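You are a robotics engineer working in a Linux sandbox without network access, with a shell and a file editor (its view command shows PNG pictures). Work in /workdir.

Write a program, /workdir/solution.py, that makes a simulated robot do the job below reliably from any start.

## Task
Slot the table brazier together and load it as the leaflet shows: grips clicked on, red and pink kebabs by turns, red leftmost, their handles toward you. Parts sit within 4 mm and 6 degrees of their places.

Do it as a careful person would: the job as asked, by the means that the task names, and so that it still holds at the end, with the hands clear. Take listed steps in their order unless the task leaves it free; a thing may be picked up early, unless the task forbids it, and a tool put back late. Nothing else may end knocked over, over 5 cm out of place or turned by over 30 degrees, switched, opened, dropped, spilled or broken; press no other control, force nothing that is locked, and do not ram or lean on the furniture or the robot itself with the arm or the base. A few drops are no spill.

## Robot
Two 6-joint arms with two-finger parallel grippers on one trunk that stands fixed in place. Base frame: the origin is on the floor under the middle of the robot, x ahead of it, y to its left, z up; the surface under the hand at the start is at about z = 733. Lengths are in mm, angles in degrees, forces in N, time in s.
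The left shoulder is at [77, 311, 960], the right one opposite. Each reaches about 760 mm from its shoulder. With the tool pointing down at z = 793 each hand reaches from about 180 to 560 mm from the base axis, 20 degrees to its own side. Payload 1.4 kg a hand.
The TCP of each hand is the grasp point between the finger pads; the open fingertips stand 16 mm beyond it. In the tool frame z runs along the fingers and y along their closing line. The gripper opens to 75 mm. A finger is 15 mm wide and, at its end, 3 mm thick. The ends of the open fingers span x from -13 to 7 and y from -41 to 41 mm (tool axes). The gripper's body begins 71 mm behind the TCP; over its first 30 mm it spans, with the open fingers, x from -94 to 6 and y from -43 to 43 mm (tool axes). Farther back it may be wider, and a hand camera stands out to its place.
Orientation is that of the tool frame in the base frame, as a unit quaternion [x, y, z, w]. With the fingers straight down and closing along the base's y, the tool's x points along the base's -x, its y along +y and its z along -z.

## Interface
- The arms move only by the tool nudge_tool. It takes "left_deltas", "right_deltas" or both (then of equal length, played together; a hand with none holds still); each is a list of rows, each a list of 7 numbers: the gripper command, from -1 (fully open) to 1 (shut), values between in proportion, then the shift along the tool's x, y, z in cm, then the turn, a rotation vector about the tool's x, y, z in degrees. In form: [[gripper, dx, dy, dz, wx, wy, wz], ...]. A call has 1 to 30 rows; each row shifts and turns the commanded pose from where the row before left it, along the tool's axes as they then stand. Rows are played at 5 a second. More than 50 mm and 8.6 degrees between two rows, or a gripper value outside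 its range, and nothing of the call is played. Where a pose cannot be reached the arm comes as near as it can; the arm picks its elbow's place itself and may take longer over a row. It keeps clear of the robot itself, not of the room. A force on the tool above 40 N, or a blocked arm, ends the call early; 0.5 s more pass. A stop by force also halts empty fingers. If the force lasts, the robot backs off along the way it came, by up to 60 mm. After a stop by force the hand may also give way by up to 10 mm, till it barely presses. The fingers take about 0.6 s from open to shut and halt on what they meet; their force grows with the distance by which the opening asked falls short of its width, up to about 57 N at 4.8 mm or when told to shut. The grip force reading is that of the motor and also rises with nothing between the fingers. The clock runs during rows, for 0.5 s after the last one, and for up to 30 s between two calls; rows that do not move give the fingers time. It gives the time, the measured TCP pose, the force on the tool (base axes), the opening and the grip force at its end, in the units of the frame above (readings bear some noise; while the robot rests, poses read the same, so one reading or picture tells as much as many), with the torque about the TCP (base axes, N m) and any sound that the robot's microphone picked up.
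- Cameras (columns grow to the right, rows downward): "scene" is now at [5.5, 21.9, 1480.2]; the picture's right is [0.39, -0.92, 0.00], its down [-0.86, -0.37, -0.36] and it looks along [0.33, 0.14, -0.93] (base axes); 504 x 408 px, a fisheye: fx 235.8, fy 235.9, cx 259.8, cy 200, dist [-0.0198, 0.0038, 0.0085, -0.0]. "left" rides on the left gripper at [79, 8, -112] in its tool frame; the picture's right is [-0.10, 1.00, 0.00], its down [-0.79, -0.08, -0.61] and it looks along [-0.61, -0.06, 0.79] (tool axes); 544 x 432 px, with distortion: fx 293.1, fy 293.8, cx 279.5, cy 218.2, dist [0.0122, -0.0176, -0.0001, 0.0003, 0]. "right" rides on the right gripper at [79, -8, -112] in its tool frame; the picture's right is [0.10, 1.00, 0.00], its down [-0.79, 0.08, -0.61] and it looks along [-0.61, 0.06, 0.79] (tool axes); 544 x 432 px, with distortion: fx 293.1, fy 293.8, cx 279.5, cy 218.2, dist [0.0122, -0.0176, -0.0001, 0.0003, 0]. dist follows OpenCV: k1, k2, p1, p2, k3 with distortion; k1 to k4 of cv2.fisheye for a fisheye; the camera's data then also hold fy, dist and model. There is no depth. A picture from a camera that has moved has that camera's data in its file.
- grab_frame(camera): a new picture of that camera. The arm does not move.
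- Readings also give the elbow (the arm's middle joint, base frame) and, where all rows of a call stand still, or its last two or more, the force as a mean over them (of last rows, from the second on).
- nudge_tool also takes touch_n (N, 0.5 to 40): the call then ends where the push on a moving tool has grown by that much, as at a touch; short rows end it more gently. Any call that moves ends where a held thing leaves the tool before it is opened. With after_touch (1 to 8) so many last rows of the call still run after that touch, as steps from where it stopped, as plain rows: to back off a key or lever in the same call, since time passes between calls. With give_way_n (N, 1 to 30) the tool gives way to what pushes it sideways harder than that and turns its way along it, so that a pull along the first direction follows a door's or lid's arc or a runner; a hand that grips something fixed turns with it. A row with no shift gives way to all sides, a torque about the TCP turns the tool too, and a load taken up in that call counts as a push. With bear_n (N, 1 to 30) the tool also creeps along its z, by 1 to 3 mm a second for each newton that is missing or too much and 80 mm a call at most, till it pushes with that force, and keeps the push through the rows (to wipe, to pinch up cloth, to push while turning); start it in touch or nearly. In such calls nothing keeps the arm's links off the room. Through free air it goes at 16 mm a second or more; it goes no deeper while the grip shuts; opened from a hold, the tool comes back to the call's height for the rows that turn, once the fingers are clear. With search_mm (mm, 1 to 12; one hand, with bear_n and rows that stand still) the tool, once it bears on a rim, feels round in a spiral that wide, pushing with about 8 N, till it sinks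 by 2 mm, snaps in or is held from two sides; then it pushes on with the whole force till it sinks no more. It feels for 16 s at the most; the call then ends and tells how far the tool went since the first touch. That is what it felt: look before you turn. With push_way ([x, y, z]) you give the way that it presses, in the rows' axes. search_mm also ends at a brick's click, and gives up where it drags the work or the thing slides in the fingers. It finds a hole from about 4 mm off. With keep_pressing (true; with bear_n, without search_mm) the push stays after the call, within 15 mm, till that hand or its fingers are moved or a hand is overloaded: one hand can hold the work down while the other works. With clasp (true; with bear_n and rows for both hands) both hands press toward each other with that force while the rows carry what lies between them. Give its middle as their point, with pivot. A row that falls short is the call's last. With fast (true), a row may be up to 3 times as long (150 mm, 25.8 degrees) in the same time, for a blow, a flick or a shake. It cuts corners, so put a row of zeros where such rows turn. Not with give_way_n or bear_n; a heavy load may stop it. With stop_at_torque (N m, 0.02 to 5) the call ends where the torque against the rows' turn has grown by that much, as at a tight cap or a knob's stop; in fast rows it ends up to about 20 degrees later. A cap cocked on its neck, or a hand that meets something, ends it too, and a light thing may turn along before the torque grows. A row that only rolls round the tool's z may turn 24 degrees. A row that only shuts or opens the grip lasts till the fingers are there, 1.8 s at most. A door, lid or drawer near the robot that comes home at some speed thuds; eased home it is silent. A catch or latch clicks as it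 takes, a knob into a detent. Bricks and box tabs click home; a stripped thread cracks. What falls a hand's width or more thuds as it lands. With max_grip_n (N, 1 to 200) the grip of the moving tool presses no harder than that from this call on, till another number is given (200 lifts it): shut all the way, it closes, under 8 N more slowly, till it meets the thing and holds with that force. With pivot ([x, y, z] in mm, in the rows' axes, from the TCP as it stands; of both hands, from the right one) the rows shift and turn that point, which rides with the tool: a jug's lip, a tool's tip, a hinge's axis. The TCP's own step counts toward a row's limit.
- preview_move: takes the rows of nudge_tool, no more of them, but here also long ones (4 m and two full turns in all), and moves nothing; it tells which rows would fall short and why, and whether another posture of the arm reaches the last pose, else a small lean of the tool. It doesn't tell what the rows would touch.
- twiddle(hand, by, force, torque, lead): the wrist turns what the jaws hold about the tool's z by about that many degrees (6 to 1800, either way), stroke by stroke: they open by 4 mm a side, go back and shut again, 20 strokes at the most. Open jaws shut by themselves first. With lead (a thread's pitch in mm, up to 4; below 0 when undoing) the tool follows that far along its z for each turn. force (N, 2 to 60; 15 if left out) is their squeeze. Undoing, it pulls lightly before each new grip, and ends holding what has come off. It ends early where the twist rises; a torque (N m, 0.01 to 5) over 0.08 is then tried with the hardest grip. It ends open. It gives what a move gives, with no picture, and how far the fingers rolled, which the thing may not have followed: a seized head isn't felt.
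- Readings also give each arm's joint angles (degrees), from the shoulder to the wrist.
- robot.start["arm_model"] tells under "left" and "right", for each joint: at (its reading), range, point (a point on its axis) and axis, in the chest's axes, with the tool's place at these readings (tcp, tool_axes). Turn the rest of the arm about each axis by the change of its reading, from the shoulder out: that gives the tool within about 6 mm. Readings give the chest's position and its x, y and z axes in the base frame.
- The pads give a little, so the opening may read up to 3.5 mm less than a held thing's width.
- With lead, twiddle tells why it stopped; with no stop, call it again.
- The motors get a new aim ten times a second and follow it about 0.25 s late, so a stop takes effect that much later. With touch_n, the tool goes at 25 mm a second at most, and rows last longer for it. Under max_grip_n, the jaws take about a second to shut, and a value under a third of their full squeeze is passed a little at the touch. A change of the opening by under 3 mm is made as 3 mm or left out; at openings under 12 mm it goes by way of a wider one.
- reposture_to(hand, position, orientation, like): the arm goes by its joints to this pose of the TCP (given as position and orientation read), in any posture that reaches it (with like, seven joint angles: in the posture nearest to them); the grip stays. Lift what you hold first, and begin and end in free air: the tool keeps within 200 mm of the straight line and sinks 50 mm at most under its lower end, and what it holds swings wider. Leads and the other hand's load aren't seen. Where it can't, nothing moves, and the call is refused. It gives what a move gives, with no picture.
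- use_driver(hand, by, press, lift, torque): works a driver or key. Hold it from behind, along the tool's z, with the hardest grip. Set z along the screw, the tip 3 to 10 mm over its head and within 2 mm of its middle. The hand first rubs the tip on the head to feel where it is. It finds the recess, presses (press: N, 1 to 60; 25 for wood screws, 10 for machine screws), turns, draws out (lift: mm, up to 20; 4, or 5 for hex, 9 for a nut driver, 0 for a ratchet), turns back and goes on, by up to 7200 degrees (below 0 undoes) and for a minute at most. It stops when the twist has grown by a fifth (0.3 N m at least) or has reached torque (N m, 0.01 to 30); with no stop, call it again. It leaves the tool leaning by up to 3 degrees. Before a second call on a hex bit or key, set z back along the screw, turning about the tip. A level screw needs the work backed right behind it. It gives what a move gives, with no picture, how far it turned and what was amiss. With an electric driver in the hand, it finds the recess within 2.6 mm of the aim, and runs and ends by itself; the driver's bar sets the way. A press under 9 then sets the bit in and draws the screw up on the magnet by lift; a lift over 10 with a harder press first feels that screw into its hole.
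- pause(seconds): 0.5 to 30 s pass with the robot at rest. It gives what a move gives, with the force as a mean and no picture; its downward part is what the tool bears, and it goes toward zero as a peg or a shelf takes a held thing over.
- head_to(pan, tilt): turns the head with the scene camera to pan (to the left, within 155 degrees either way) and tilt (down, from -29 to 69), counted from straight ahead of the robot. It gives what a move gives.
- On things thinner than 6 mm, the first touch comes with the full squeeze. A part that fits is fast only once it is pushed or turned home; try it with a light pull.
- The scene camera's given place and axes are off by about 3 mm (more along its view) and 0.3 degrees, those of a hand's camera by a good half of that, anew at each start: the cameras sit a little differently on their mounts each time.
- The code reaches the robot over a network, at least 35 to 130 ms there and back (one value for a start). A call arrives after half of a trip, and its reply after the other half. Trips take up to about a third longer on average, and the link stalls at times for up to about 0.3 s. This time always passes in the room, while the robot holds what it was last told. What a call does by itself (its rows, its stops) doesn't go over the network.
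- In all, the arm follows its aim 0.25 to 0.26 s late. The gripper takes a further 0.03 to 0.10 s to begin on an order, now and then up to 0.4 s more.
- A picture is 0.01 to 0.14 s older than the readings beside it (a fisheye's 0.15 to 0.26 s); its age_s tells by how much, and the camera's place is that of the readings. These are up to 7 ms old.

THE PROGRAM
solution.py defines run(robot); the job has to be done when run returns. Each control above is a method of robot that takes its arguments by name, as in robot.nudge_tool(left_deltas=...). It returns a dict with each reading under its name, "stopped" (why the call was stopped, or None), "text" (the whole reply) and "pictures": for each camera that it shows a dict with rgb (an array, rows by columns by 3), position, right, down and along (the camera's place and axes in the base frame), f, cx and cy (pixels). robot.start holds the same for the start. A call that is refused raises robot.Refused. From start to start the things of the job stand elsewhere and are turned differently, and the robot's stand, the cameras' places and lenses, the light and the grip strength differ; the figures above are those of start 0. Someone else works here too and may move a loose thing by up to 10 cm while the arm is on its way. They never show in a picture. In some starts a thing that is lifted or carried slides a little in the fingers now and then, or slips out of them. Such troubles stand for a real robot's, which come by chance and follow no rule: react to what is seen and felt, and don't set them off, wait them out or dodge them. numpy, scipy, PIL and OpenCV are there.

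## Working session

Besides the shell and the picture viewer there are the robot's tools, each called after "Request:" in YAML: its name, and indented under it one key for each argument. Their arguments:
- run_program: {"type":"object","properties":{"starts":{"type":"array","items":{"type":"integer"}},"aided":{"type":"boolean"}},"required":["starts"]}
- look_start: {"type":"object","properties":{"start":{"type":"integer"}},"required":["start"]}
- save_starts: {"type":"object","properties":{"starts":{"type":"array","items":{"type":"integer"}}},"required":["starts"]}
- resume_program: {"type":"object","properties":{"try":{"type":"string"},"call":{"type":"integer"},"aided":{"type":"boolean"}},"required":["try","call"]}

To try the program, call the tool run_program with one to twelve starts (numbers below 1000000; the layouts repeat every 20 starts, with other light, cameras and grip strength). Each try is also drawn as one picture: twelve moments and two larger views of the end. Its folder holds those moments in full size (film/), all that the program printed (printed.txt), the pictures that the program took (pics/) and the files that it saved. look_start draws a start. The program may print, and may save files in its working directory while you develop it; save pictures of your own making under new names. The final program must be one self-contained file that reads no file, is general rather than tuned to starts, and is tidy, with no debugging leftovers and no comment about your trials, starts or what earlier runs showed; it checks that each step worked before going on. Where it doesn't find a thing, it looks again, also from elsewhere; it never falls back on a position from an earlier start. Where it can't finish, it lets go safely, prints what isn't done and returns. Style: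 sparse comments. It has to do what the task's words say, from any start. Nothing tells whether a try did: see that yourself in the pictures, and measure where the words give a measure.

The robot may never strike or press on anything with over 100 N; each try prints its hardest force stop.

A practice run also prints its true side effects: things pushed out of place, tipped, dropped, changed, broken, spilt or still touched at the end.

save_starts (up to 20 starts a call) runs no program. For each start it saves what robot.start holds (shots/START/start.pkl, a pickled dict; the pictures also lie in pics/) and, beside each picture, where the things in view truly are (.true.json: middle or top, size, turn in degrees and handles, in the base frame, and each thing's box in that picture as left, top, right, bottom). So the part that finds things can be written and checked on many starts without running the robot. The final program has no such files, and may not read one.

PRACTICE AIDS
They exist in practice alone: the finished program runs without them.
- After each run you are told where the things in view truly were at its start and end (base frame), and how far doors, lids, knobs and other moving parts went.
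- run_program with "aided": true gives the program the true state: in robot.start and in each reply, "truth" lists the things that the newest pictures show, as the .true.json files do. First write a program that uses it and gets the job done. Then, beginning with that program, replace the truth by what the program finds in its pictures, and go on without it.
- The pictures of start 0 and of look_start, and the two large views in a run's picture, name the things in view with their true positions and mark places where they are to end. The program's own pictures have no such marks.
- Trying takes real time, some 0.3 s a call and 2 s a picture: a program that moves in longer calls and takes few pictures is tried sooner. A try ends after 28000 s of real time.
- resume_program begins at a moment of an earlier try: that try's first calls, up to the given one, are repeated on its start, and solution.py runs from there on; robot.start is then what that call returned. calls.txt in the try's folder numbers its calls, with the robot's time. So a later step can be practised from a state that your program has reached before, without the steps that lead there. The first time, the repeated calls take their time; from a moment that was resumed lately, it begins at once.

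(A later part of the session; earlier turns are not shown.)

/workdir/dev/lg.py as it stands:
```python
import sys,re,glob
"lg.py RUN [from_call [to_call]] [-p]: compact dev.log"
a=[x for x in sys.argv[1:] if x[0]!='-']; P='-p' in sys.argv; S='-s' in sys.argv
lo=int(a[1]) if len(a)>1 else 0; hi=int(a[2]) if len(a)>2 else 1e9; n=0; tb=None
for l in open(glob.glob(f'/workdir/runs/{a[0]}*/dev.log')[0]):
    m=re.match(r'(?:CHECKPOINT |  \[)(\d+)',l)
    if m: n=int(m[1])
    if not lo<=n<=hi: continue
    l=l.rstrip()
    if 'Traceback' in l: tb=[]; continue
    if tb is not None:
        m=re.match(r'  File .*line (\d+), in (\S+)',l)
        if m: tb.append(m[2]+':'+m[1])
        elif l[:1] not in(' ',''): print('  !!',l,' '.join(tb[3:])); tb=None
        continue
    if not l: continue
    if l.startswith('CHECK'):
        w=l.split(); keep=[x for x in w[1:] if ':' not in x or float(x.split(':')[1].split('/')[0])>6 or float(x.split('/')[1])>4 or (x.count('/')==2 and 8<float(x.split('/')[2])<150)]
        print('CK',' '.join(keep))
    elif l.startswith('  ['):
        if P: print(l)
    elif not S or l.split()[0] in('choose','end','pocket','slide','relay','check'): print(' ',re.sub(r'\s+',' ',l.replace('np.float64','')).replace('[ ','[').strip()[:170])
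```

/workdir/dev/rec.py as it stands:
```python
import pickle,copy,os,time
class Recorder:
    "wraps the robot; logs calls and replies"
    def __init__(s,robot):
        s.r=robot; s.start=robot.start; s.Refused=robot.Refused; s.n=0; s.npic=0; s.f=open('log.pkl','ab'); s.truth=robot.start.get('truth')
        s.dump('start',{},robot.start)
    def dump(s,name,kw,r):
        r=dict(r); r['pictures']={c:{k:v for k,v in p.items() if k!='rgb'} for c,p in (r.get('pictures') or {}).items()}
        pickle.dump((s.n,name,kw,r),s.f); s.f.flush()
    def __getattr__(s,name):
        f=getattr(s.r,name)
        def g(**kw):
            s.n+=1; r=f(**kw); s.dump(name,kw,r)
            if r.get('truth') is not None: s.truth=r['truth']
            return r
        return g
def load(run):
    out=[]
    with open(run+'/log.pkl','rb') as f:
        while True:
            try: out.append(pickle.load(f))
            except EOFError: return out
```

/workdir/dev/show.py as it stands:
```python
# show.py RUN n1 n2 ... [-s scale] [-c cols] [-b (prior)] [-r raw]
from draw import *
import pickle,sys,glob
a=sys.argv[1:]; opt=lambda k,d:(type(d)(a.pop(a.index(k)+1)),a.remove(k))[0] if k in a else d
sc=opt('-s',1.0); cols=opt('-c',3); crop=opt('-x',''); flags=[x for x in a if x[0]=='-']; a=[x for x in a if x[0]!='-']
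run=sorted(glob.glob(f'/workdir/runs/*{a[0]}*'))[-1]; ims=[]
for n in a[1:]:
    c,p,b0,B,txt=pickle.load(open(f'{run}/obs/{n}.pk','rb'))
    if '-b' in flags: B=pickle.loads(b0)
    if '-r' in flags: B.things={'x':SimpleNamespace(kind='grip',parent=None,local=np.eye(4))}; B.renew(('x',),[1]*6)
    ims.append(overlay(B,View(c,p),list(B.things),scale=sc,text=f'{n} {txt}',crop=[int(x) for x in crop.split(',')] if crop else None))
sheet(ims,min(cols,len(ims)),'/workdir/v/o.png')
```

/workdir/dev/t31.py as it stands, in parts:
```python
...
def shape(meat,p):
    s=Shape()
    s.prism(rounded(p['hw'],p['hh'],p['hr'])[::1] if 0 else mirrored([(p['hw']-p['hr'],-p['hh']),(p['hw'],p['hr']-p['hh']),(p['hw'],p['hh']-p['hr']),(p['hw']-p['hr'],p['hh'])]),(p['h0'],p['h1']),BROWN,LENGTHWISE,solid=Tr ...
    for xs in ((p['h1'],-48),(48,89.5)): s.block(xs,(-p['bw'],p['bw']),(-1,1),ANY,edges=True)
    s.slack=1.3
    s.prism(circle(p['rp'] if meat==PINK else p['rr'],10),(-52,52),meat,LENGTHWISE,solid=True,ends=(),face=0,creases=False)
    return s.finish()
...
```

```bash
cd /workdir; python3 dev/lg.py 035_start22 | grep -v "at grasp\|blind\|closed" | cut -c1-130
```

```text
CK 0 clock 0 t=0
  fills
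  end plates {'end_plate1': (0.6079309882694338), 'end_plate2': (0.7200569172365926)}
CK 40 clock 80 p1:7/0 t=70
  choose ('left', 'end_plate2') flat [-1.4 0. 103.9 0. 170. 0. ] 0.9
  in hand 2.7 [0.4 -0. 0.8 0. 0.3 0.1]
CK 48 clock 96 p1:7/0 t=82
  put end_plate2 left ('end_plate', 0) [inf 0.3]
  mouth [0.1 0.2 26.3 0.1 -0.3 0.1] [0.3 0.2 0.2 0.1 0.1 0.1]
  down 10 [-0.2 0.2 11.1 -0.2 -0.2 -0.1] [-0.6 0.5 1.1]
  down -3 [0.2 0.6 -1.2 -0. -0.3 -0. ] [-0.4 0.7 1.8]
  placed [-0.2 -0.1 -0.9 0.4 0.1 0. ]
CK 60 E2 clock 116 p1:7/0 t=104
  choose ('left', 'end_plate1') ledge [-8.4 17.9 33. -41.8 100.8 -100.8] 11.6
  in hand 4.7 [1.3 -1.2 0.2 0. 0.5 -0.2]
CK 69 E2 clock 132 p1:7/0 t=116
  put end_plate1 left ('end_plate', 1) [inf inf]
  taking [1.5 0.9 0. ]
CK 84 E2 clock 155 E1:5/0/15 t=143
  put end_plate1 right ('end_plate', 1) [inf 0.5]
  mouth [1.1 1.1 27.5 0.1 -0.2 0.4] [0.3 0.3 0.3 0.2 0.2 0.2]
  down 10 [-0.4 0.1 9.8 0.2 0. 0.1] [-0.4 -0.2 -0.2]
  down -3 [-0.4 0.6 -1.8 0.3 -0.1 0.2] [-0.6 0. 1.2]
  placed [-0.7 0.1 -1. -0.2 0. 0. ]
CK 98 E1 clock 176 g1:7/0/0 t=166
  choose ('left', 'side_plate1') flat [0.9 0. 60.9 179.4 0. -14.1] 0.7
  in hand 2.7 [-0.3 -0.1 0.5 0.1 -0.2 0.1]
CK 108 E1 clock 195 g1:7/0/0 t=179
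  put side_plate1 left ('side_plate', 0) [0.5 inf]
  mouth [1.5 1.2 73.3 0.3 -0.4 -0. ] [0.7 0.3 0.4 0.2 0.2 0.1]
  down 55 [0.9 0.2 53.6 0.2 -0.3 0.1] [-0.1 0.6 -1.5]
  down -3 [-0.4 0. -0.9 0.1 -0.3 0.1] [0.1 -0.6 2.1]
  placed [-0.1 0.2 -0.2 0.4 -0. 0.1]
CK 122 S1 clock 224 g1:7/0/0 t=219
  choose ('left', 'side_plate2') flat [38.9 0. 60.9 -0. -171. -0. ] 2.3
  in hand 2.7 [-0.2 0. -1.4 -0.4 -0.1 0.1]
CK 132 S1 clock 242 g1:7/0/0 t=232
  put side_plate2 left ('side_plate', 1) [1.2 inf]
  mouth [-0.1 -0.8 73.9 -0.3 -0.3 -0.2] [0.4 0.3 0.3 0.2 0.1 0.1]
  down 55 [-0.5 0. 55.6 -0.5 0.4 -0.1] [-0.5 -0.2 0.3]
  down -3 [-0.9 0.8 -0.8 -0.4 0.4 0. ] [-1.2 -0.7 1.8]
  placed [0.2 0.4 -0.3 -0.5 0.2 -0.1]
CK 145 S2 clock 267 g1:7/0/0 t=266
  choose ('left', 'grate') flat [0. -1.1 26.9 -123.1 123.1 8.6] 3.9
  in hand 5.9 [-0.2 -0.1 0.9 0.1 -1.1 0.2]
CK 155 S2 clock 284 g1:7/0/0 t=278
  put grate left ('grate', 0) [inf 2.9]
  mouth [0.5 0.3 77.2 -1. 0.1 0.1] [0.2 0.2 0.2 0.1 0.1 0.1]
  down 60 [0.8 -0.3 61.4 -0.2 -0.1 -0. ] [-0.4 -0.6 1.4]
  down -3 [0.1 -0.7 -2.1 -0. 0. 0. ] [-0.7 -0.2 0.9]
  placed [1. -0.4 -0.5 -0. -0. 0. ]
CK 169 G clock 306 g1:7/0/0 t=302
  choose ('left', 'briquette1') edge [-2.3 0. 12.8 0. 170. 0. ] 2.3
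  in hand 35.5 [-1.7 0. -1.9 0.5 -0.2 -0.3]
CK 178 G clock 323 g1:7/0/0 t=315
  put briquette1 left ('briquette', 0) [7.9 2.2]
  mouth [0.1 -0.2 14.8 0.1 -0. 0.4] [0.7 0.2 0.5 0.5 0.6 0.2]
  down -3 [0.1 0.5 -2.4 0.1 -0.2 -0. ] [0.4 -0.1 0.6]
  placed [-0.2 2.4 -0.2 -0.3 -0. 0.2]
CK 190 Q1 clock 339 g1:7/0/0 t=331
  choose ('right', 'briquette2') edge [2.3 0. 12.8 179.3 0. -15.7] 2.5
  in hand 35.1 [1.3 -0. -1. 0. 0.3 -0. ]
CK 200 Q1 clock 359 g1:7/0/0 t=344
  put briquette2 right ('briquette', 1) [inf 2.2]
  mouth [0.7 1.5 16.5 0.1 -0.1 -0.2] [0.5 0.2 0.4 0.4 0.5 0.2]
  down -3 [0.6 0.1 -2.3 -0.1 -0.3 -0.2] [0.1 -0.6 0.7]
  placed [-0.6 -0.2 -0.7 -0. 0.1 -0.1]
CK 216 Q2 clock 386 g1:7/0/0 t=370
  unsure grip1 []
  pocket grip1 [((0.53), (0.0)), ((0.4), (-0.28))]
  unsure grip2 [((0.53), (0.0)), ((0.4), (-0.28))]
  pocket grip2 [((0.46), (-0.12)), ((0.82), (1.0))]
  choose ('right', 'grip2') ends [0. 11.6 10. 69.3 -69.3 69.3] 9.8
  in hand 59.3 [-1.5 -0. 0.6 0.1 -0.5 -0.2]
CK 236 Q2 clock 422 g1:7/1/0 t=400
  put grip2 right ('grip', 0) [inf inf]
  taking [-0.5 -0.2 1.5]
CK 251 Q2 clock 447 g1:7/1/0 g2:5/1/20 t=427
  put grip2 left ('grip', 0) [0.5 inf]
  mouth [-1.6 0.8 23. 0.5 0.2 0.2] [0.3 0.3 0.3 0.4 0.4 0.4]
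  down 6 [1.2 0.7 13.2 0.2 0.4 -0.1] [-1.3 -0.6 7.1]
  down 6 [0.4 0. 13.7 -0.1 0.6 -0.3] [-0.6 0. 7.7]
  down 6 [0.3 0.7 13.9 -0.3 0.5 -0.5] [-0.5 -0.8 7.8]
  mouth [0.7 -0.5 23.7 -0.1 0.3 -0.3] [0.3 0.2 0.2 0.3 0.3 0.3]
  down 6 [2.2 0.8 12.7 0.2 -0.3 -0.2] [-2.1 -0.7 6.7]
  down 6 [0.4 1.3 9. -0.1 -0.2 -0.1] [-0.4 -1.3 3. ]
  down -3 [0.4 1.3 -0.9 -0.1 -0.1 -0.2] [-0.4 -1.3 2.1]
  press 6 [447.2 143.4 874.7 1.3 159.6 0. ] [-0.4 -1.3 2.1] [-4.4, 2.1, 6.4]
  press 0.0 [445.5 145.1 871.2 1.2 160. 0.4] [-1. -0.2 0.1] [2.0, -1.7, 14.6]
  placed [0.4 0.1 -0.2 0.5 0. -0.1]
CK 273 g2 clock 482 g1:7/1/0 t=476
  choose ('right', 'grip1') flat [1.4 0. 23.9 179.3 0. -15.7] 0.9
  in hand 12.5 [0.4 0. -0.4 -0. 0.4 0. ]
CK 283 g2 clock 499 t=488
  put grip1 right ('grip', 1) [0.5 inf]
  mouth [-0.3 0.3 23.6 -0.1 -0.4 -0.1] [0.3 0.3 0.3 0.4 0.6 0.4]
  down 6 [-0.1 -0.4 13.2 -0.1 0.3 0. ] [0. 0.4 7.1]
  down 6 [-0.1 -0.2 14. -0.3 0.8 0.1] [-0.2 0.1 7.9]
  down 6 [-0.1 -0.8 13.8 -0.6 0.4 0.2] [-0. 0.6 7.8]
  mouth [0.1 -0.4 24.6 -0.4 0.2 0.1] [0.3 0.3 0.3 0.3 0.5 0.4]
  down 6 [0.2 -0.3 13.2 -0.2 0.2 -0. ] [-0.3 0.2 7.2]
  down 6 [0.1 -0.6 13.9 0. 0.1 -0.2] [-0.1 0.6 7.9]
  down 6 [-0.1 -1.1 14. -0.3 0.1 -0. ] [0.1 0.9 8. ]
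  mouth [-0.7 -0. 24.4 -0.1 0.1 -0.2] [0.3 0.3 0.3 0.3 0.4 0.4]
  down 6 [-0.4 0.6 12.8 -0.2 0.2 0.3] [0.3 -0.7 6.7]
  down 6 [-0. -0.2 13.4 0.1 0.2 0.4] [-0.1 0.2 7.4]
  down 6 [-0.1 -0.6 13.6 -0.3 0.1 0.4] [0.1 0.5 7.6]
  !! f_motion.Setback: grip1 does not go in carry_on:261 put:215
  fills red_kebab1:0.48 red_kebab2:0.49 red_kebab3:0.49 pink_kebab1:0.68 pink_kebab2:0.69 pink_kebab3:0.71
CK 309 g2 clock 561 g1:7/0/3 t=572
  put grip1 right ('grip', 1) [0.5 inf]
  mouth [0.8 0.7 23.1 0. -0.3 -0.1] [0.4 0.3 0.4 0.3 0.5 0.4]
  down 6 [-0. 0.1 13.1 -0.1 0.1 -0.1] [0.1 -0.1 7.1]
  down 6 [-0.2 0.1 13.6 -0.4 0.3 0.2] [0.1 -0.3 7.6]
  down 6 [-0.1 -0.4 13.6 -0.5 0.4 0.3] [0. 0.2 7.6]
  mouth [0.3 -0.3 23.6 -0.3 0.2 0.1] [0.3 0.3 0.3 0.3 0.4 0.4]
  down 6 [-0.3 0.4 12.9 -0.1 0.2 -0.1] [0.3 -0.5 6.8]
  down 6 [-0.6 0.4 13.5 -0.2 0.2 0.2] [0.6 -0.5 7.5]
  down 6 [-0.2 -0.4 13.5 -0.4 0.1 0. ] [0.2 0.2 7.5]
  mouth [-1.2 0.4 26.5 -0.2 0.1 -0.2] [0.3 0.2 0.3 0.3 0.4 0.3]
  down 6 [0.4 0.3 12.9 -0. 0.2 0.1] [-0.4 -0.3 6.8]
  down 6 [0.2 0.3 13.3 -0. 0.5 0.2] [-0.4 -0.3 7.2]
  down 6 [0.3 -0.5 13.3 -0. 0.2 0.3] [-0.3 0.5 7.3]
  !! f_motion.Setback: grip1 does not go in carry_on:261 put:215
  fills red_kebab1:0.49 red_kebab2:0.49 red_kebab3:0.45 pink_kebab1:0.68 pink_kebab2:0.70 pink_kebab3:0.71
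CK 337 g2 clock 626 g1:7/0/4 t=662
  put grip1 right ('grip', 1) [0.5 inf]
  mouth [0.4 0.7 24.4 -0.1 -0.3 -0.2] [0.4 0.3 0.4 0.3 0.5 0.3]
  down 6 [0.4 1. 12.7 -0.2 0.2 0.1] [-0.5 -1.1 6.6]
  down 6 [0.6 -0.3 13.2 -0.7 -0.1 0.1] [-0.6 0. 7.2]
  down 6 [0.6 -0.7 13.4 -0.9 -0. 0.4] [-0.5 0.3 7.4]
  mouth [-0. 1.2 24.9 -0.7 -2.3 0.2] [0.5 0.4 0.4 0.7 0.6 0.6]
  down 6 [-0.2 0.4 14. -0. 0.3 0.2] [0. -0.4 8. ]
  down 6 [-0.1 -0.2 14.5 -0.2 0.2 0.2] [0.1 0.1 8.5]
  down 6 [0.1 -0.2 14.9 -0.4 0.4 0.4] [-0.2 0.1 8.8]
  mouth [-0.3 0.4 24.7 0.2 0.3 0. ] [0.3 0.3 0.3 0.6 0.4 0.5]
  down 6 [1.3 -0.1 13.7 0.1 -0. 0. ] [-1.3 0.1 7.6]
  down 6 [0.9 -0. 14. -0.2 -0.3 0.5] [-0.8 -0.1 8. ]
  down 6 [1. -0.2 14.2 -0.4 -0.2 0.1] [-0.9 0. 8.2]
  !! f_motion.Setback: grip1 does not go in carry_on:261 put:215
  fills red_kebab1:0.47 red_kebab2:0.48 red_kebab3:0.48 pink_kebab1:0.66 pink_kebab2:0.69 pink_kebab3:0.72
CK 364 g2 clock 685 g1:8/0/6 t=746
  put grip1 right ('grip', 1) [0.5 inf]
  mouth [0.4 0.7 24.9 0.2 -0.2 -0. ] [0.3 0.3 0.4 0.5 0.5 0.4]
  down 6 [1.1 0.4 14.1 0. 0.3 0.2] [-1.1 -0.4 8.1]
  down 6 [0.9 0.3 14.6 0.1 0.3 0.5] [-0.9 -0.3 8.6]
  down 6 [0.8 0.3 14.7 -0.4 0.5 0.3] [-0.9 -0.5 8.6]
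  mouth [-0.4 0.8 24. -0.2 0.4 0.1] [0.3 0.3 0.3 0.4 0.4 0.3]
  down 6 [0.4 -1. 13.8 -0. 0.5 -0.1] [-0.5 0.9 7.8]
  down 6 [0.3 -1. 14.1 -0.1 0. 0.5] [-0.2 0.9 8.1]
  down 6 [0.2 -1. 14.4 -0.4 0.1 0. ] [-0.2 0.8 8.4]
  mouth [-1.1 -1.5 26. -0.3 0.2 -0.2] [0.3 0.3 0.3 0.4 0.4 0.3]
  down 6 [1. 0.3 12.9 0.1 0.1 0.2] [-1. -0.2 6.9]
  down 6 [0.8 0.4 13.5 0.2 0.3 0.6] [-0.9 -0.3 7.4]
  down 6 [0.8 -0. 13.4 -0.3 0.1 0.4] [-0.9 -0.1 7.4]
  !! f_motion.Setback: grip1 does not go in carry_on:261 put:215
  fills red_kebab1:0.49 red_kebab2:0.49 red_kebab3:0.49 pink_kebab1:0.66 pink_kebab2:0.66 pink_kebab3:0.71
CK 392 g2 clock 745 g1:7/0/7 t=834
  put grip1 right ('grip', 1) [0.4 inf]
  mouth [-0.7 0.7 22.5 0.1 0.2 -0.1] [0.5 0.4 0.4 0.4 0.6 0.3]
  down 6 [-0.2 -0.1 14.2 -0.6 0.1 -0.2] [0.2 -0.1 8.2]
  down 6 [0.1 -0.7 14.7 -0.5 0. 0.1] [0. 0.5 8.7]
  down 6 [0. -0.8 14.9 -0.7 0.1 -0. ] [0. 0.6 8.9]
  mouth [-0.3 1. 25.1 0.4 1.7 -0.2] [0.4 0.5 0.4 0.9 0.7 0.6]
  down 6 [-0.1 1.3 12.7 0.2 -0. -0.2] [0.1 -1.2 6.6]
  down 6 [0.6 -0.3 13.2 -0.1 0.3 0.1] [-0.7 0.3 7.2]
  down 6 [0.2 -0.3 13.4 -0.4 0.2 -0. ] [-0.2 0.2 7.4]
  mouth [0.1 0.3 23.7 0.2 0. 0.2] [0.3 0.3 0.3 0.6 0.5 0.5]
  down 6 [1. 0.9 12.2 0.1 -0.1 -0.1] [-1. -0.8 6.2]
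  down 6 [1. 0.1 12.7 -0.1 0. -0.1] [-1. -0. 6.7]
  down 6 [1.1 -0.4 12.7 -0.3 0.1 -0.1] [-1.1 0.4 6.6]
  !! f_motion.Setback: grip1 does not go in carry_on:261 put:215
  fills red_kebab1:0.48 red_kebab2:0.50 red_kebab3:0.47 pink_kebab1:0.65 pink_kebab2:0.67 pink_kebab3:0.71
CK 423 g2 clock 808 g1:7/0/7 t=919
  put grip1 right ('grip', 1) [0.5 inf]
  mouth [-1.3 -0.1 24.2 0. 0.1 -0.1] [0.3 0.3 0.4 0.4 0.5 0.4]
  down 6 [0.6 0.3 12.6 0.3 0. -0. ] [-0.6 -0.1 6.6]
  down 6 [1. -0.8 13.3 -0. 0.2 0.1] [-1. 0.8 7.3]
  down 6 [0.9 -1.2 13.2 -0.1 0.1 0. ] [-0.9 1.2 7.2]
  mouth [1.1 -0.8 24.7 0.1 -0.2 -0.1] [0.3 0.3 0.3 0.4 0.4 0.4]
  down 6 [0.2 0.5 12.2 -0.3 0. -0. ] [-0.2 -0.6 6.2]
  down 6 [0.5 -0.8 13. -0.4 -0.1 -0.2] [-0.4 0.7 7. ]
  down 6 [0.3 -1.1 12.9 -0.7 -0.1 0. ] [-0.2 0.8 6.9]
  mouth [0.1 1.2 22.8 -0.3 -0.2 -0.1] [0.2 0.2 0.3 0.3 0.4 0.3]
  down 6 [0.9 -0.1 12. 0.2 -0. -0.1] [-0.9 0.2 6. ]
  down 6 [0.8 -0.2 12.2 -0. -0. 0.1] [-0.7 0.2 6.2]
  down 6 [0.6 -0.5 12.6 -0.3 0.3 0.1] [-0.6 0.4 6.5]
  !! f_motion.Setback: grip1 does not go in carry_on:261 put:215
  fills red_kebab1:0.49 red_kebab2:0.49 red_kebab3:0.48 pink_kebab1:0.66 pink_kebab2:0.69 pink_kebab3:0.69
CK 453 g2 clock 870 g1:7/1/7 t=1000
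  put grip1 right ('grip', 1) [0.5 inf]
  mouth [-1. -0.2 25.3 -0.2 0. -0.2] [0.3 0.3 0.3 0.3 0.5 0.3]
  down 6 [1.1 0.3 12.7 -0.3 -0.2 0.3] [-1. -0.3 6.7]
  down 6 [1. -0. 13. -0.5 -0.1 0.1] [-0.9 -0.1 7. ]
  down 6 [0.8 -0.6 13.2 -0.5 -0.1 0.2] [-0.7 0.5 7.2]
  mouth [0.2 -0. 24.6 -0.2 -0.2 -0.4] [0.3 0.4 0.3 0.7 0.6 0.7]
  down 6 [0.8 -0.8 12.4 -0. -0.1 0.1] [-0.7 0.8 6.4]
  down 6 [0.5 -0.3 13.1 -0.4 0.2 0.1] [-0.5 0.2 7.1]
  down 6 [0.4 -1. 13.1 -0.5 -0.1 0.1] [-0.3 0.9 7.1]
  mouth [1.3 0.2 23. 0. -0.4 -0.1] [0.3 0.3 0.3 0.5 0.5 0.6]
  down 6 [0.6 -0.4 12.3 -0.4 -0.2 0.1] [-0.5 0.2 6.3]
  down 6 [0.7 -0.9 12.7 -0.7 -0.3 -0.1] [-0.6 0.6 6.7]
  down 6 [0.6 -0.6 12.9 -0.9 -0.1 -0.2] [-0.5 0.3 6.9]
  !! f_motion.Setback: grip1 does not go in carry_on:261 put:215
  fills red_kebab1:0.48 red_kebab2:0.50 red_kebab3:0.46 pink_kebab1:0.65 pink_kebab2:0.66 pink_kebab3:0.71
CK 483 g2 clock 935 g1:7/2/8 t=1088
  put grip1 right ('grip', 1) [0.4 inf]
  mouth [-0.6 0.4 23.6 -0.1 0.6 0.1] [0.3 0.3 0.3 0.4 0.5 0.5]
  down 6 [0.2 -0.1 12.2 0.1 0. 0.1] [-0.2 0.1 6.2]
  down 6 [0.4 -0.5 12.7 -0.5 0.1 0.1] [-0.4 0.3 6.7]
  down 6 [0.3 -0.8 12.9 -0.8 -0. 0.1] [-0.2 0.5 6.9]
  mouth [-0.5 -0.3 26.4 -0.2 0.2 -0.1] [0.3 0.3 0.3 0.4 0.4 0.4]
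  down 6 [0.5 0.1 12.4 -0.2 0.2 0.3] [-0.5 -0.1 6.4]
  down 6 [0.7 -0.3 12.9 -0.5 0.3 0.2] [-0.8 0.2 6.8]
  down 6 [0.6 -0.9 12.8 -0.6 0.4 0.3] [-0.7 0.7 6.7]
  mouth [1.6 1. 27.6 -0.3 -0.5 0.1] [0.3 0.4 0.4 0.7 0.8 0.6]
  down 6 [0.2 0.3 12.9 0. 0.1 0.1] [-0.2 -0.2 6.9]
  down 6 [0.1 0.4 13.4 -0.2 0.4 0.3] [-0.2 -0.4 7.4]
  down 6 [0. -0.3 13.5 -0.2 0.2 0.3] [-0.1 0.3 7.5]
  !! f_motion.Setback: grip1 does not go in carry_on:261 put:215
CK 520 end t=1204
```

```bash
cd /workdir/dev; python3 lg.py 035_start22 216 300 -p | grep "^  \[" | cut -c1-110 | tail -22; python3 - <<'E'
from rec import load
L=load('/workdir/runs/035_start22')
for n,name,kw,r in L:
    if 289<=n<=297:
        print(n,name,r.get('right_position'),r.get('right_wrist_force'),[(t['name'][:9],t['centre'],t['yaw'],t['tilt']) for t in r.get('truth',[]) if ('grip' in t['name'] or 'end' in t['name']) and t['centre'][1]<0])
E
```

```text
  [224] R r1:25/75/0.5 r2:23/78/0.6 T:13/89/0.7 p2:17/94/2.7
  [226] R p2:19/100/0.9 g2:18/84/0.6 r2:8/78/0.4 T:8/91/0.3
  [229] R r2:19/98/0.5 T:13/91/0.6 g2*:16/92/0.2
  [236] R r2:20/96/0.6 T:12/95/0.6 p2:9/61/1.0 g2*:15/97/0.8
  [238] R G:80/76/0.6 S1:51/88/1.2 E2:20/91/2.5 g2*:15/89/0.7
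  [241] L S2:50/79/0.9 G:23/73/2.2 g2*:11/89/1.3
  [243] L S2:51/77/0.5 G:24/97/0.9 g2*:11/89/0.4
  [251] L S2:46/78/0.7 g2*:14/99/0.9
  [253] L G:91/80/0.7 S2:50/84/1.0 E2:22/87/0.2 g2*:14/97/0.5 B*:5/78/0.5
  [256] R G:100/82/1.0 E2:18/81/0.3 S1:30/94/0.6 g2*:13/95/1.0 B*:0/0/0.0
  [257] L G:93/80/1.4 S2:49/71/2.1 S1:22/82/0.8 g2*:12/99/0.4 B*:5/100/0.1
  [263] R G:100/80/2.2 E2:18/80/0.6 S1:30/90/0.4 g2*:13/95/0.8 B*:0/0/0.0
  [264] L G:91/78/0.6 S2:49/62/1.4 S1:28/85/2.0 g2*:10/99/0.4 B*:5/90/0.4
  [273] R G:100/79/0.5 E2:14/73/0.2 S2:31/84/0.7 g2*:16/91/0.7
  [277] R T:11/100/0.7 r3:9/100/1.0 p3:9/95/1.1 g1*:18/94/0.8
  [283] R T:11/89/0.7 r3:9/100/1.1 p3:9/94/0.2 g1*:11/93/0.6
  [285] R G:112/81/0.9 S2:44/81/1.3 T:10/86/0.8 g1*:11/96/0.5 B*:5/100/0.7
  [288] L E1:18/86/2.0 r2:16/99/0.4 p2:16/92/0.5 g1*:11/88/0.7 B*:5/100/0.4
  [289] R G:105/78/1.7 S2:42/75/1.4 T:10/86/0.5 g1*:11/93/0.5 B*:5/100/0.2
  [294] L E1:18/74/1.0 r2:16/93/0.5 p2:16/88/0.5 g1*:11/91/0.5 B*:6/90/0.5
  [295] R G:106/76/1.4 S2:43/67/1.3 T:10/92/0.6 g1*:11/90/0.4 B*:5/100/0.6
  [300] L E1:18/74/0.9 r2:16/90/0.4 p2:16/93/0.4 g1*:11/77/0.4 B*:6/68/0.4
289 grab_frame None None [('brazier e', [452.0, -100.0, 804.0], -1.0, 1), ('wooden ca', [453.0, -100.0, 887.0], -1.0, 0)]
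290 nudge_tool [451.4, -100.0, 887.2] [-0.3, -0.7, 15.2] [('brazier e', [452.0, -99.0, 804.0], -1.0, 1), ('wooden ca', [452.0, -100.0, 879.0], -1.0, 1)]
291 nudge_tool [451.2, -100.3, 888.0] [3.4, 2.4, 11.8] [('brazier e', [452.0, -99.0, 804.0], -1.0, 1), ('wooden ca', [452.0, -100.0, 879.0], -1.0, 1)]
292 nudge_tool [451.4, -99.8, 887.8] [2.9, 0.4, 11.8] [('brazier e', [452.0, -99.0, 804.0], -1.0, 1), ('wooden ca', [452.0, -100.0, 879.0], -1.0, 1)]
293 nudge_tool [451.5, -100.2, 898.6] [-1.2, -1.0, -2.1] [('brazier e', [452.0, -99.0, 804.0], -1.0, 1), ('wooden ca', [452.0, -100.0, 888.0], -1.0, 0)]
294 grab_frame None None [('brazier e', [452.0, -99.0, 804.0], -1.0, 1), ('wooden ca', [452.0, -100.0, 888.0], -1.0, 0)]
295 grab_frame None None [('brazier e', [452.0, -99.0, 804.0], -1.0, 1), ('wooden ca', [452.0, -100.0, 888.0], -1.0, 0)]
296 nudge_tool [451.3, -100.2, 887.2] [0.3, -0.1, 16.2] [('brazier e', [452.0, -99.0, 804.0], -1.0, 1), ('wooden ca', [453.0, -100.0, 879.0], -1.0, 0)]
297 nudge_tool [451.5, -99.8, 887.9] [-2.0, -2.1, 10.2] [('brazier e', [452.0, -99.0, 804.0], -1.0, 1), ('wooden ca', [453.0, -100.0, 879.0], -1.0, 0)]
```

```bash
cd /workdir/dev; python3 show.py 035_start22 288 289 256 257 -s 3 -c 2 -x 170,110,390,280 -r
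```

```text
(no output)
```

View /workdir/v/o.png

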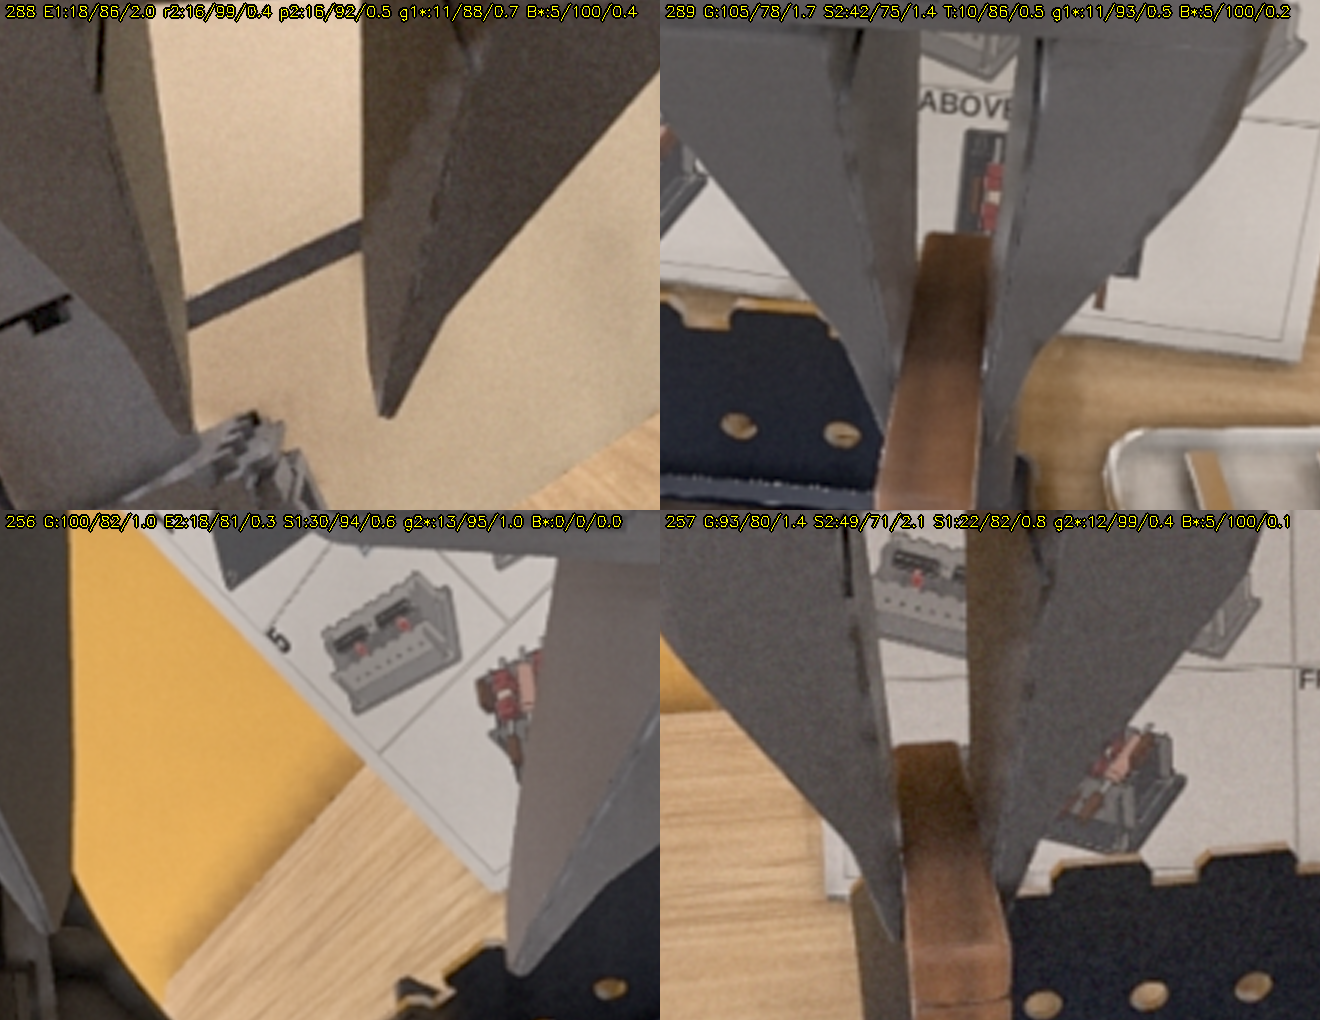

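```bash
cd /workdir/dev; python3 lg.py 035_start36 | grep -v "at grasp\|blind\|fills" > /tmp/l.txt; grep -c . /tmp/l.txt; grep -n "choose.*pink" /tmp/l.txt | head -1; awk '/choose.*red_kebab/{f=1} f' /tmp/l.txt | cut -c1-110 | grep -v "^CK\|closed" | head -70; grep "down 6" /tmp/l.txt
```

```text
235
150:  choose ('right', 'pink_kebab2') edge [-46.3 0. 8.5 0. 148. 0. ] 5.6
  choose ('right', 'red_kebab1') flat [-128.3 0. 7.3 0. 156. 0. ] 3.6
  in hand 14.9 [-0.4 0. -0.1 -0. 0.1 -0.1]
  put red_kebab1 right ('red_kebab', 0) [0.9]
  mouth [0.5 1.1 13.9 0.1 0.9 0.1] [0.6 0.4 0.5 0.5 0.2 0.2]
  down -3 [0.4 -0.6 -1.1 -0.1 -0.1 -0.1] [0.6 -0.2 1.7]
  placed [0.2 -0.2 -0.1 -0.4 0. 0. ]
  choose ('right', 'red_kebab3') flat [-114.2 0. 7.7 0. 164. 0. ] 2.4
  in hand 14.9 [0.4 -0. -0.4 -0.1 0.1 -0.1]
  put red_kebab3 right ('red_kebab', 1) [0.5]
  mouth [0. 0.6 16.5 -0.2 -0.2 0.2] [0.3 0.4 0.3 0.4 0.1 0.2]
  down -3 [-0.2 -1.2 -1.2 0.3 -0.2 -0.2] [-0.1 -0.9 1.6]
  placed [-0.4 -0.6 0. -0.8 -0.1 0.1]
  choose ('right', 'red_kebab2') flat [-113.1 0. 7.9 0. 172. 0. ] 2.0
  in hand 15.1 [-0.3 0. 0.1 -0. 0.2 0. ]
  put red_kebab2 right ('red_kebab', 2) [0.3]
  mouth [-2. 0.5 16. 0. 0.2 0.2] [0.3 0.4 0.6 0.4 0.3 0.2]
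  down -3 [0.7 0.1 -2.6 -0.1 -0.1 0.1] [0.7 0. 0.1]
  placed [1.2 -0.1 -0.1 -1.4 -0.2 0.1]
  choose ('right', 'pink_kebab2') edge [-46.3 0. 8.5 0. 148. 0. ] 5.6
  in hand 22.7 [-4.5 0.3 7.4 -1.1 -3. 1.3]
  put pink_kebab2 right ('pink_kebab', 0) [3.1]
  mouth [-2.2 -1.9 17.7 1. 0.4 0. ] [0.5 0.4 1.4 1.1 0.7 0.2]
  down -3 [0.9 -0.8 -2.4 -0.1 -0.3 -0.1] [0.9 -0.7 0.3]
  placed [0.2 -0.3 -0.3 -0.8 0.4 0. ]
  choose ('right', 'pink_kebab3') edge [-24.1 0. 9.1 0. 156. 0. ] 4.9
  in hand 23.9 [0.4 0.1 0.1 -0.2 -1.1 0.2]
  put pink_kebab3 right ('pink_kebab', 1) [2.9]
  mouth [-1.1 -1. 14.4 -0. 1.2 0.5] [0.2 0.3 0.3 0.9 0.1 0.2]
  down -3 [0.2 -0.2 -2.5 0.2 0.1 -0.1] [0.3 -0.2 0.7]
  placed [0.1 -1.1 0.2 3.8 0.2 0.2]
  choose ('right', 'pink_kebab1') edge [-48.4 0. 6.7 0. 132. 0. ] 7.3
  in hand 23.3 [-3.6 0.1 0.9 0.2 -0.3 0.2]
  put pink_kebab1 right ('pink_kebab', 2) [3.9]
  !! f_motion.Setback: the move was stopped carry_on:261 put:190 go:261 travel:253
  choose ('right', 'pink_kebab1') edge [-48.4 0. 6.7 0. 132. 0. ] 7.8
  in hand 24.1 [-1.5 0.1 1.5 0.3 -0.2 0.2]
  put pink_kebab1 right ('pink_kebab', 2) [3.5]
  mouth [-0.6 0.2 16.8 0.6 0.1 0.2] [0.4 0.4 0.6 0.8 0.5 0.2]
  down -3 [1.9 -0.9 -0.3 0.2 -0.8 -0.2] [1.9 -0.5 2.3]
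  placed [0.2 -0.4 -0.1 0.7 0.1 0.3]
  check red_kebab1 20 0.96 [-2. 0.1 -0.3 -3.9 0. 0.1]
  check red_kebab2 17 0.88 [1.2 0.1 -0.2 -1.3 -0.1 0.3]
  check red_kebab3 18 0.98 [-0.6 -0.4 -0. -2.3 -0.2 0. ]
  check pink_kebab2 18 0.97 [-1. 0.3 -0.6 1.1 -2.3 0.1]
  check pink_kebab3 17 0.99 [-0.2 -0.7 0.2 3.2 -0.2 0.2]
  check grip1 12 0.86 [-0. -0.5 -0.4 -1.7 0.2 0.2]
  check grip2 12 0.86 [-0.1 -0.3 -0.3 -0.8 0.2 -0.3]
  check pink_kebab1 18 0.95 [0.1 -0.3 0.1 0.8 -0.1 0.3]
  check red_kebab1 7 0.95 [-2. -0. -0.1 -3.9 -0. 0. ]
  check red_kebab2 21 0.8 [0.7 0.3 -0.2 -1.4 -0. 0.3]
  check red_kebab3 13 0.73 [-0.9 -0.4 0. -2.2 -0.1 0. ]
  check pink_kebab2 10 0.9 [-3.3 0.3 -0.8 1.6 -0.9 0.3]
  check pink_kebab3 19 0.87 [-0.1 -0.6 0.4 2.6 -0. 0.2]
  check grip1 8 0.68 [0.1 -0.5 -0.4 -1.6 0.2 0.2]
  check grip2 10 0.82 [-0.1 -0.3 -0.8 -0.8 0.2 -0.3]
  check pink_kebab1 21 0.7 [-0.2 -0.2 0. 1.4 -0.1 0.2]
  choose ('left', 'pink_kebab2') edge [-21.4 0. 9.9 0. 172. 0. ] 4.2
  in hand 22.3 [0.3 0.1 -0.3 0.9 -0.2 0.3]
  put pink_kebab2 left ('pink_kebab', 0) [2.1]
  mouth [2.7 1. 16.8 -0.7 -7.2 0.8] [0.7 0.6 3.7 1.8 3.6 0.4]
  down -3 [0.4 0.6 -2. 0.3 0.2 0.1] [0.4 0.6 1. ]
  placed [-5.8 0.3 0. -1.2 0.5 0.8]
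  choose ('left', 'pink_kebab2') edge [-22.8 0. 9.6 0. 164. 0. ] 4.2
  in hand 23.5 [-0.4 -0. -0.6 -0.5 -0.3 -0.1]
  put pink_kebab2 left ('pink_kebab', 0) [2.1]
  mouth [3.3 -0.9 17.3 -0.3 -8. 0.5] [0.8 0.6 3.4 1.6 2.5 0.4]
  down -3 [0.3 0.1 -1.7 0.1 0. -0. ] [0.3 0.2 1.3]
  placed [-1.7 -0. 0. 0.6 -0. 0.3]
  check red_kebab1 19 0.91 [-2.2 -0.5 -0.1 -4.1 0.1 -0.5]
  check red_kebab2 15 0.94 [0.6 0.2 -0.2 -1.7 0.1 0.2]
  down 60 [0.4 -0.1 57.3 -0.3 0.2 0. ] [-0.2 -0.5 -2.9]
  down 6 [-0.2 0.1 13.2 -0.1 -0.3 0.2] [-0.3 0.1 7.2]
  down 6 [-0.7 -1. 13.7 -0.4 -0.2 -0.3] [-0.6 -0.9 7.8]
  down 6 [-0.5 -0.5 13.6 -0.3 -0.5 -0.3] [-0.6 -0.5 7.7]
  down 6 [0.5 -0.4 5.3 0.1 0.2 -0. ] [0.7 -0.4 -0.7]
  down 6 [-0.3 -0.5 12.6 -0.1 -0.2 0.3] [-0.4 -0.5 6.5]
  down 6 [-0.6 1.3 13.4 0.2 -0.3 -0.1] [-0.9 1.1 7.5]
  down 6 [-0. 0.5 13.4 0.3 -0.3 0. ] [-0.2 0.4 7.5]
  down 6 [-0.6 -0.9 3.8 -0.1 0.4 -0.1] [-0.2 -0.9 -2.3]
```

```bash
cd /workdir/dev; python3 lg.py 035_start36 -p | awk '/choose.*pink_kebab2/{f=1} f' | grep "^  \[.*p2\*" | cut -c1-100; python3 - <<'E'
from rec import load
L=load('/workdir/runs/035_start36')
last=None
for n,name,kw,r in L:
    if n>=400 and name=='grab_frame':
        t=[(t['centre'],t['yaw'],t['tilt']) for t in r.get('truth',[]) if 'minced' in t['name'] and t['centre'][2]>760 and t['centre'][2]!=839]
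        if t: print(n,kw['camera'][0],t)
E
cat ../start0/pics/000_scene.true.json | head -c 600; ls ../start0/pics
```

```text
  [436] R p3:19/90/0.3 T:12/100/1.4 p1:10/93/1.2 p2*:22/93/1.1
  [441] R T:15/90/1.6 p3:20/97/0.4 p1:11/94/0.7 p2*:21/93/2.5
  [443] R S1:66/79/1.1 r1:19/95/1.1 g1:16/52/1.1 p2*:20/93/0.8 B*:0/0/0.0
  [446] L E2:27/79/1.4 g1:13/91/0.8 r1:14/90/0.2 p2*:17/61/1.7 B*:7/100/0.6
  [447] R S1:72/68/2.1 r1:21/55/1.8 E2:20/87/2.7 p2*:18/89/0.9 B*:0/0/0.0
  [453] L E2:28/81/0.4 g1:13/86/0.3 r1:14/91/0.2 p2*:12/77/1.2
  [523] L S1:68/88/2.2 p3:20/88/1.2 g1:18/91/1.6 p2*:18/82/1.7
  [530] L S1:65/90/3.6 p3:22/90/0.3 g1:18/95/0.5 p2*:17/78/0.9
  [532] L S1:64/92/0.5 g1:18/89/0.8 G:42/70/1.2 p2*:16/82/0.4 B*:0/0/0.0
  [535] R r3:21/85/1.5 E2:9/90/0.7 r1:12/89/0.8 p2*:25/81/1.5 B*:5/57/0.1
  [536] L S1:64/85/3.0 p3:22/86/2.0 g1:19/87/1.6 p2*:16/97/1.6 B*:0/0/0.0
  [542] R r3:21/81/0.5 r1:21/79/1.2 E2:9/93/0.9 p2*:21/72/2.8
  [546] L S1:68/89/1.4 p3:21/86/1.3 g1:18/90/0.6 p2*:17/97/1.3
  [552] L S1:67/88/0.7 p3:22/89/0.6 g1:18/91/0.4 p2*:20/84/0.7
  [554] L S1:62/76/2.7 g1:18/73/1.5 p3:21/53/1.1 p2*:21/79/0.5 B*:0/0/0.0
  [557] R p3:20/80/0.4 r3:19/78/0.4 r2:14/61/0.1 p2*:22/79/0.7 B*:4/93/0.2
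  [558] L S1:75/86/1.5 g1:19/86/0.8 p3:22/76/1.7 p2*:21/91/1.4 B*:0/0/0.0
  [565] R p3:20/86/0.4 r3:19/68/0.4 r1:19/74/0.5 p2*:17/74/1.8
441 r [([512.0, -297.0, 790.0], -78.0, 0)]
443 r [([458.0, 97.0, 888.0], -80.0, 3)]
446 l [([457.0, 95.0, 859.0], -80.0, 4)]
447 r [([457.0, 95.0, 859.0], -80.0, 4)]
463 r [([522.0, -344.0, 790.0], -79.0, 0)]
465 r [([476.0, 23.0, 886.0], -81.0, 1)]
468 l [([477.0, 22.0, 855.0], -80.0, 1)]
469 r [([477.0, 22.0, 855.0], -80.0, 1)]
488 r [([538.0, -433.0, 790.0], -78.0, 1)]
503 r [([536.0, -414.0, 790.0], -82.0, 0)]
505 r [([485.0, -52.0, 884.0], -80.0, 0)]
508 l [([488.0, -52.0, 857.0], -80.0, 0)]
509 r [([488.0, -52.0, 857.0], -80.0, 0)]
530 l [([461.0, 97.0, 880.0], -80.0, 2)]
532 l [([465.0, 98.0, 885.0], -80.0, 1)]
535 r [([465.0, 100.0, 858.0], -80.0, 1)]
536 l [([465.0, 100.0, 858.0], -80.0, 1)]
552 l [([460.0, 97.0, 879.0], -81.0, 1)]
554 l [([464.0, 95.0, 884.0], -81.0, 1)]
557 r [([464.0, 97.0, 855.0], -81.0, 1)]
558 l [([464.0, 97.0, 855.0], -81.0, 1)]
000_left.json
000_left.png
000_right.json
000_right.png
000_scene.json
000_scene.pngcat: ../start0/pics/000_scene.true.json: No such file or directory
```

```bash
cd /workdir/dev; sed -n 1,40p show.py | head -30; python3 show.py 035_start36 441 536 -s 1.2 -c 2 -b; cp ../v/o.png /tmp/a.png;  python3 show.py 035_start36 441 536 -s 1.2 -c 2; python3 -c "
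import cv2,numpy as np
a=cv2.imread('/tmp/a.png');b=cv2.imread('/workdir/v/o.png'); w=a.shape[1]//2
c=np.hstack([x[130:,o+200:o+450] for o in (0,w) for x in (a,b)]); cv2.imwrite('/workdir/v/o.png',cv2.resize(c,None,fx=1.4,fy=1.4,interpolation=cv2.INTER_CUBIC))"
```

```text
# show.py RUN n1 n2 ... [-s scale] [-c cols] [-b (prior)] [-r raw]
from draw import *
import pickle,sys,glob
a=sys.argv[1:]; opt=lambda k,d:(type(d)(a.pop(a.index(k)+1)),a.remove(k))[0] if k in a else d
sc=opt('-s',1.0); cols=opt('-c',3); crop=opt('-x',''); flags=[x for x in a if x[0]=='-']; a=[x for x in a if x[0]!='-']
run=sorted(glob.glob(f'/workdir/runs/*{a[0]}*'))[-1]; ims=[]
for n in a[1:]:
    c,p,b0,B,txt=pickle.load(open(f'{run}/obs/{n}.pk','rb'))
    if '-b' in flags: B=pickle.loads(b0)
    if '-r' in flags: B.things={'x':SimpleNamespace(kind='grip',parent=None,local=np.eye(4))}; B.renew(('x',),[1]*6)
    ims.append(overlay(B,View(c,p),list(B.things),scale=sc,text=f'{n} {txt}',crop=[int(x) for x in crop.split(',')] if crop else None))
sheet(ims,min(cols,len(ims)),'/workdir/v/o.png')
```

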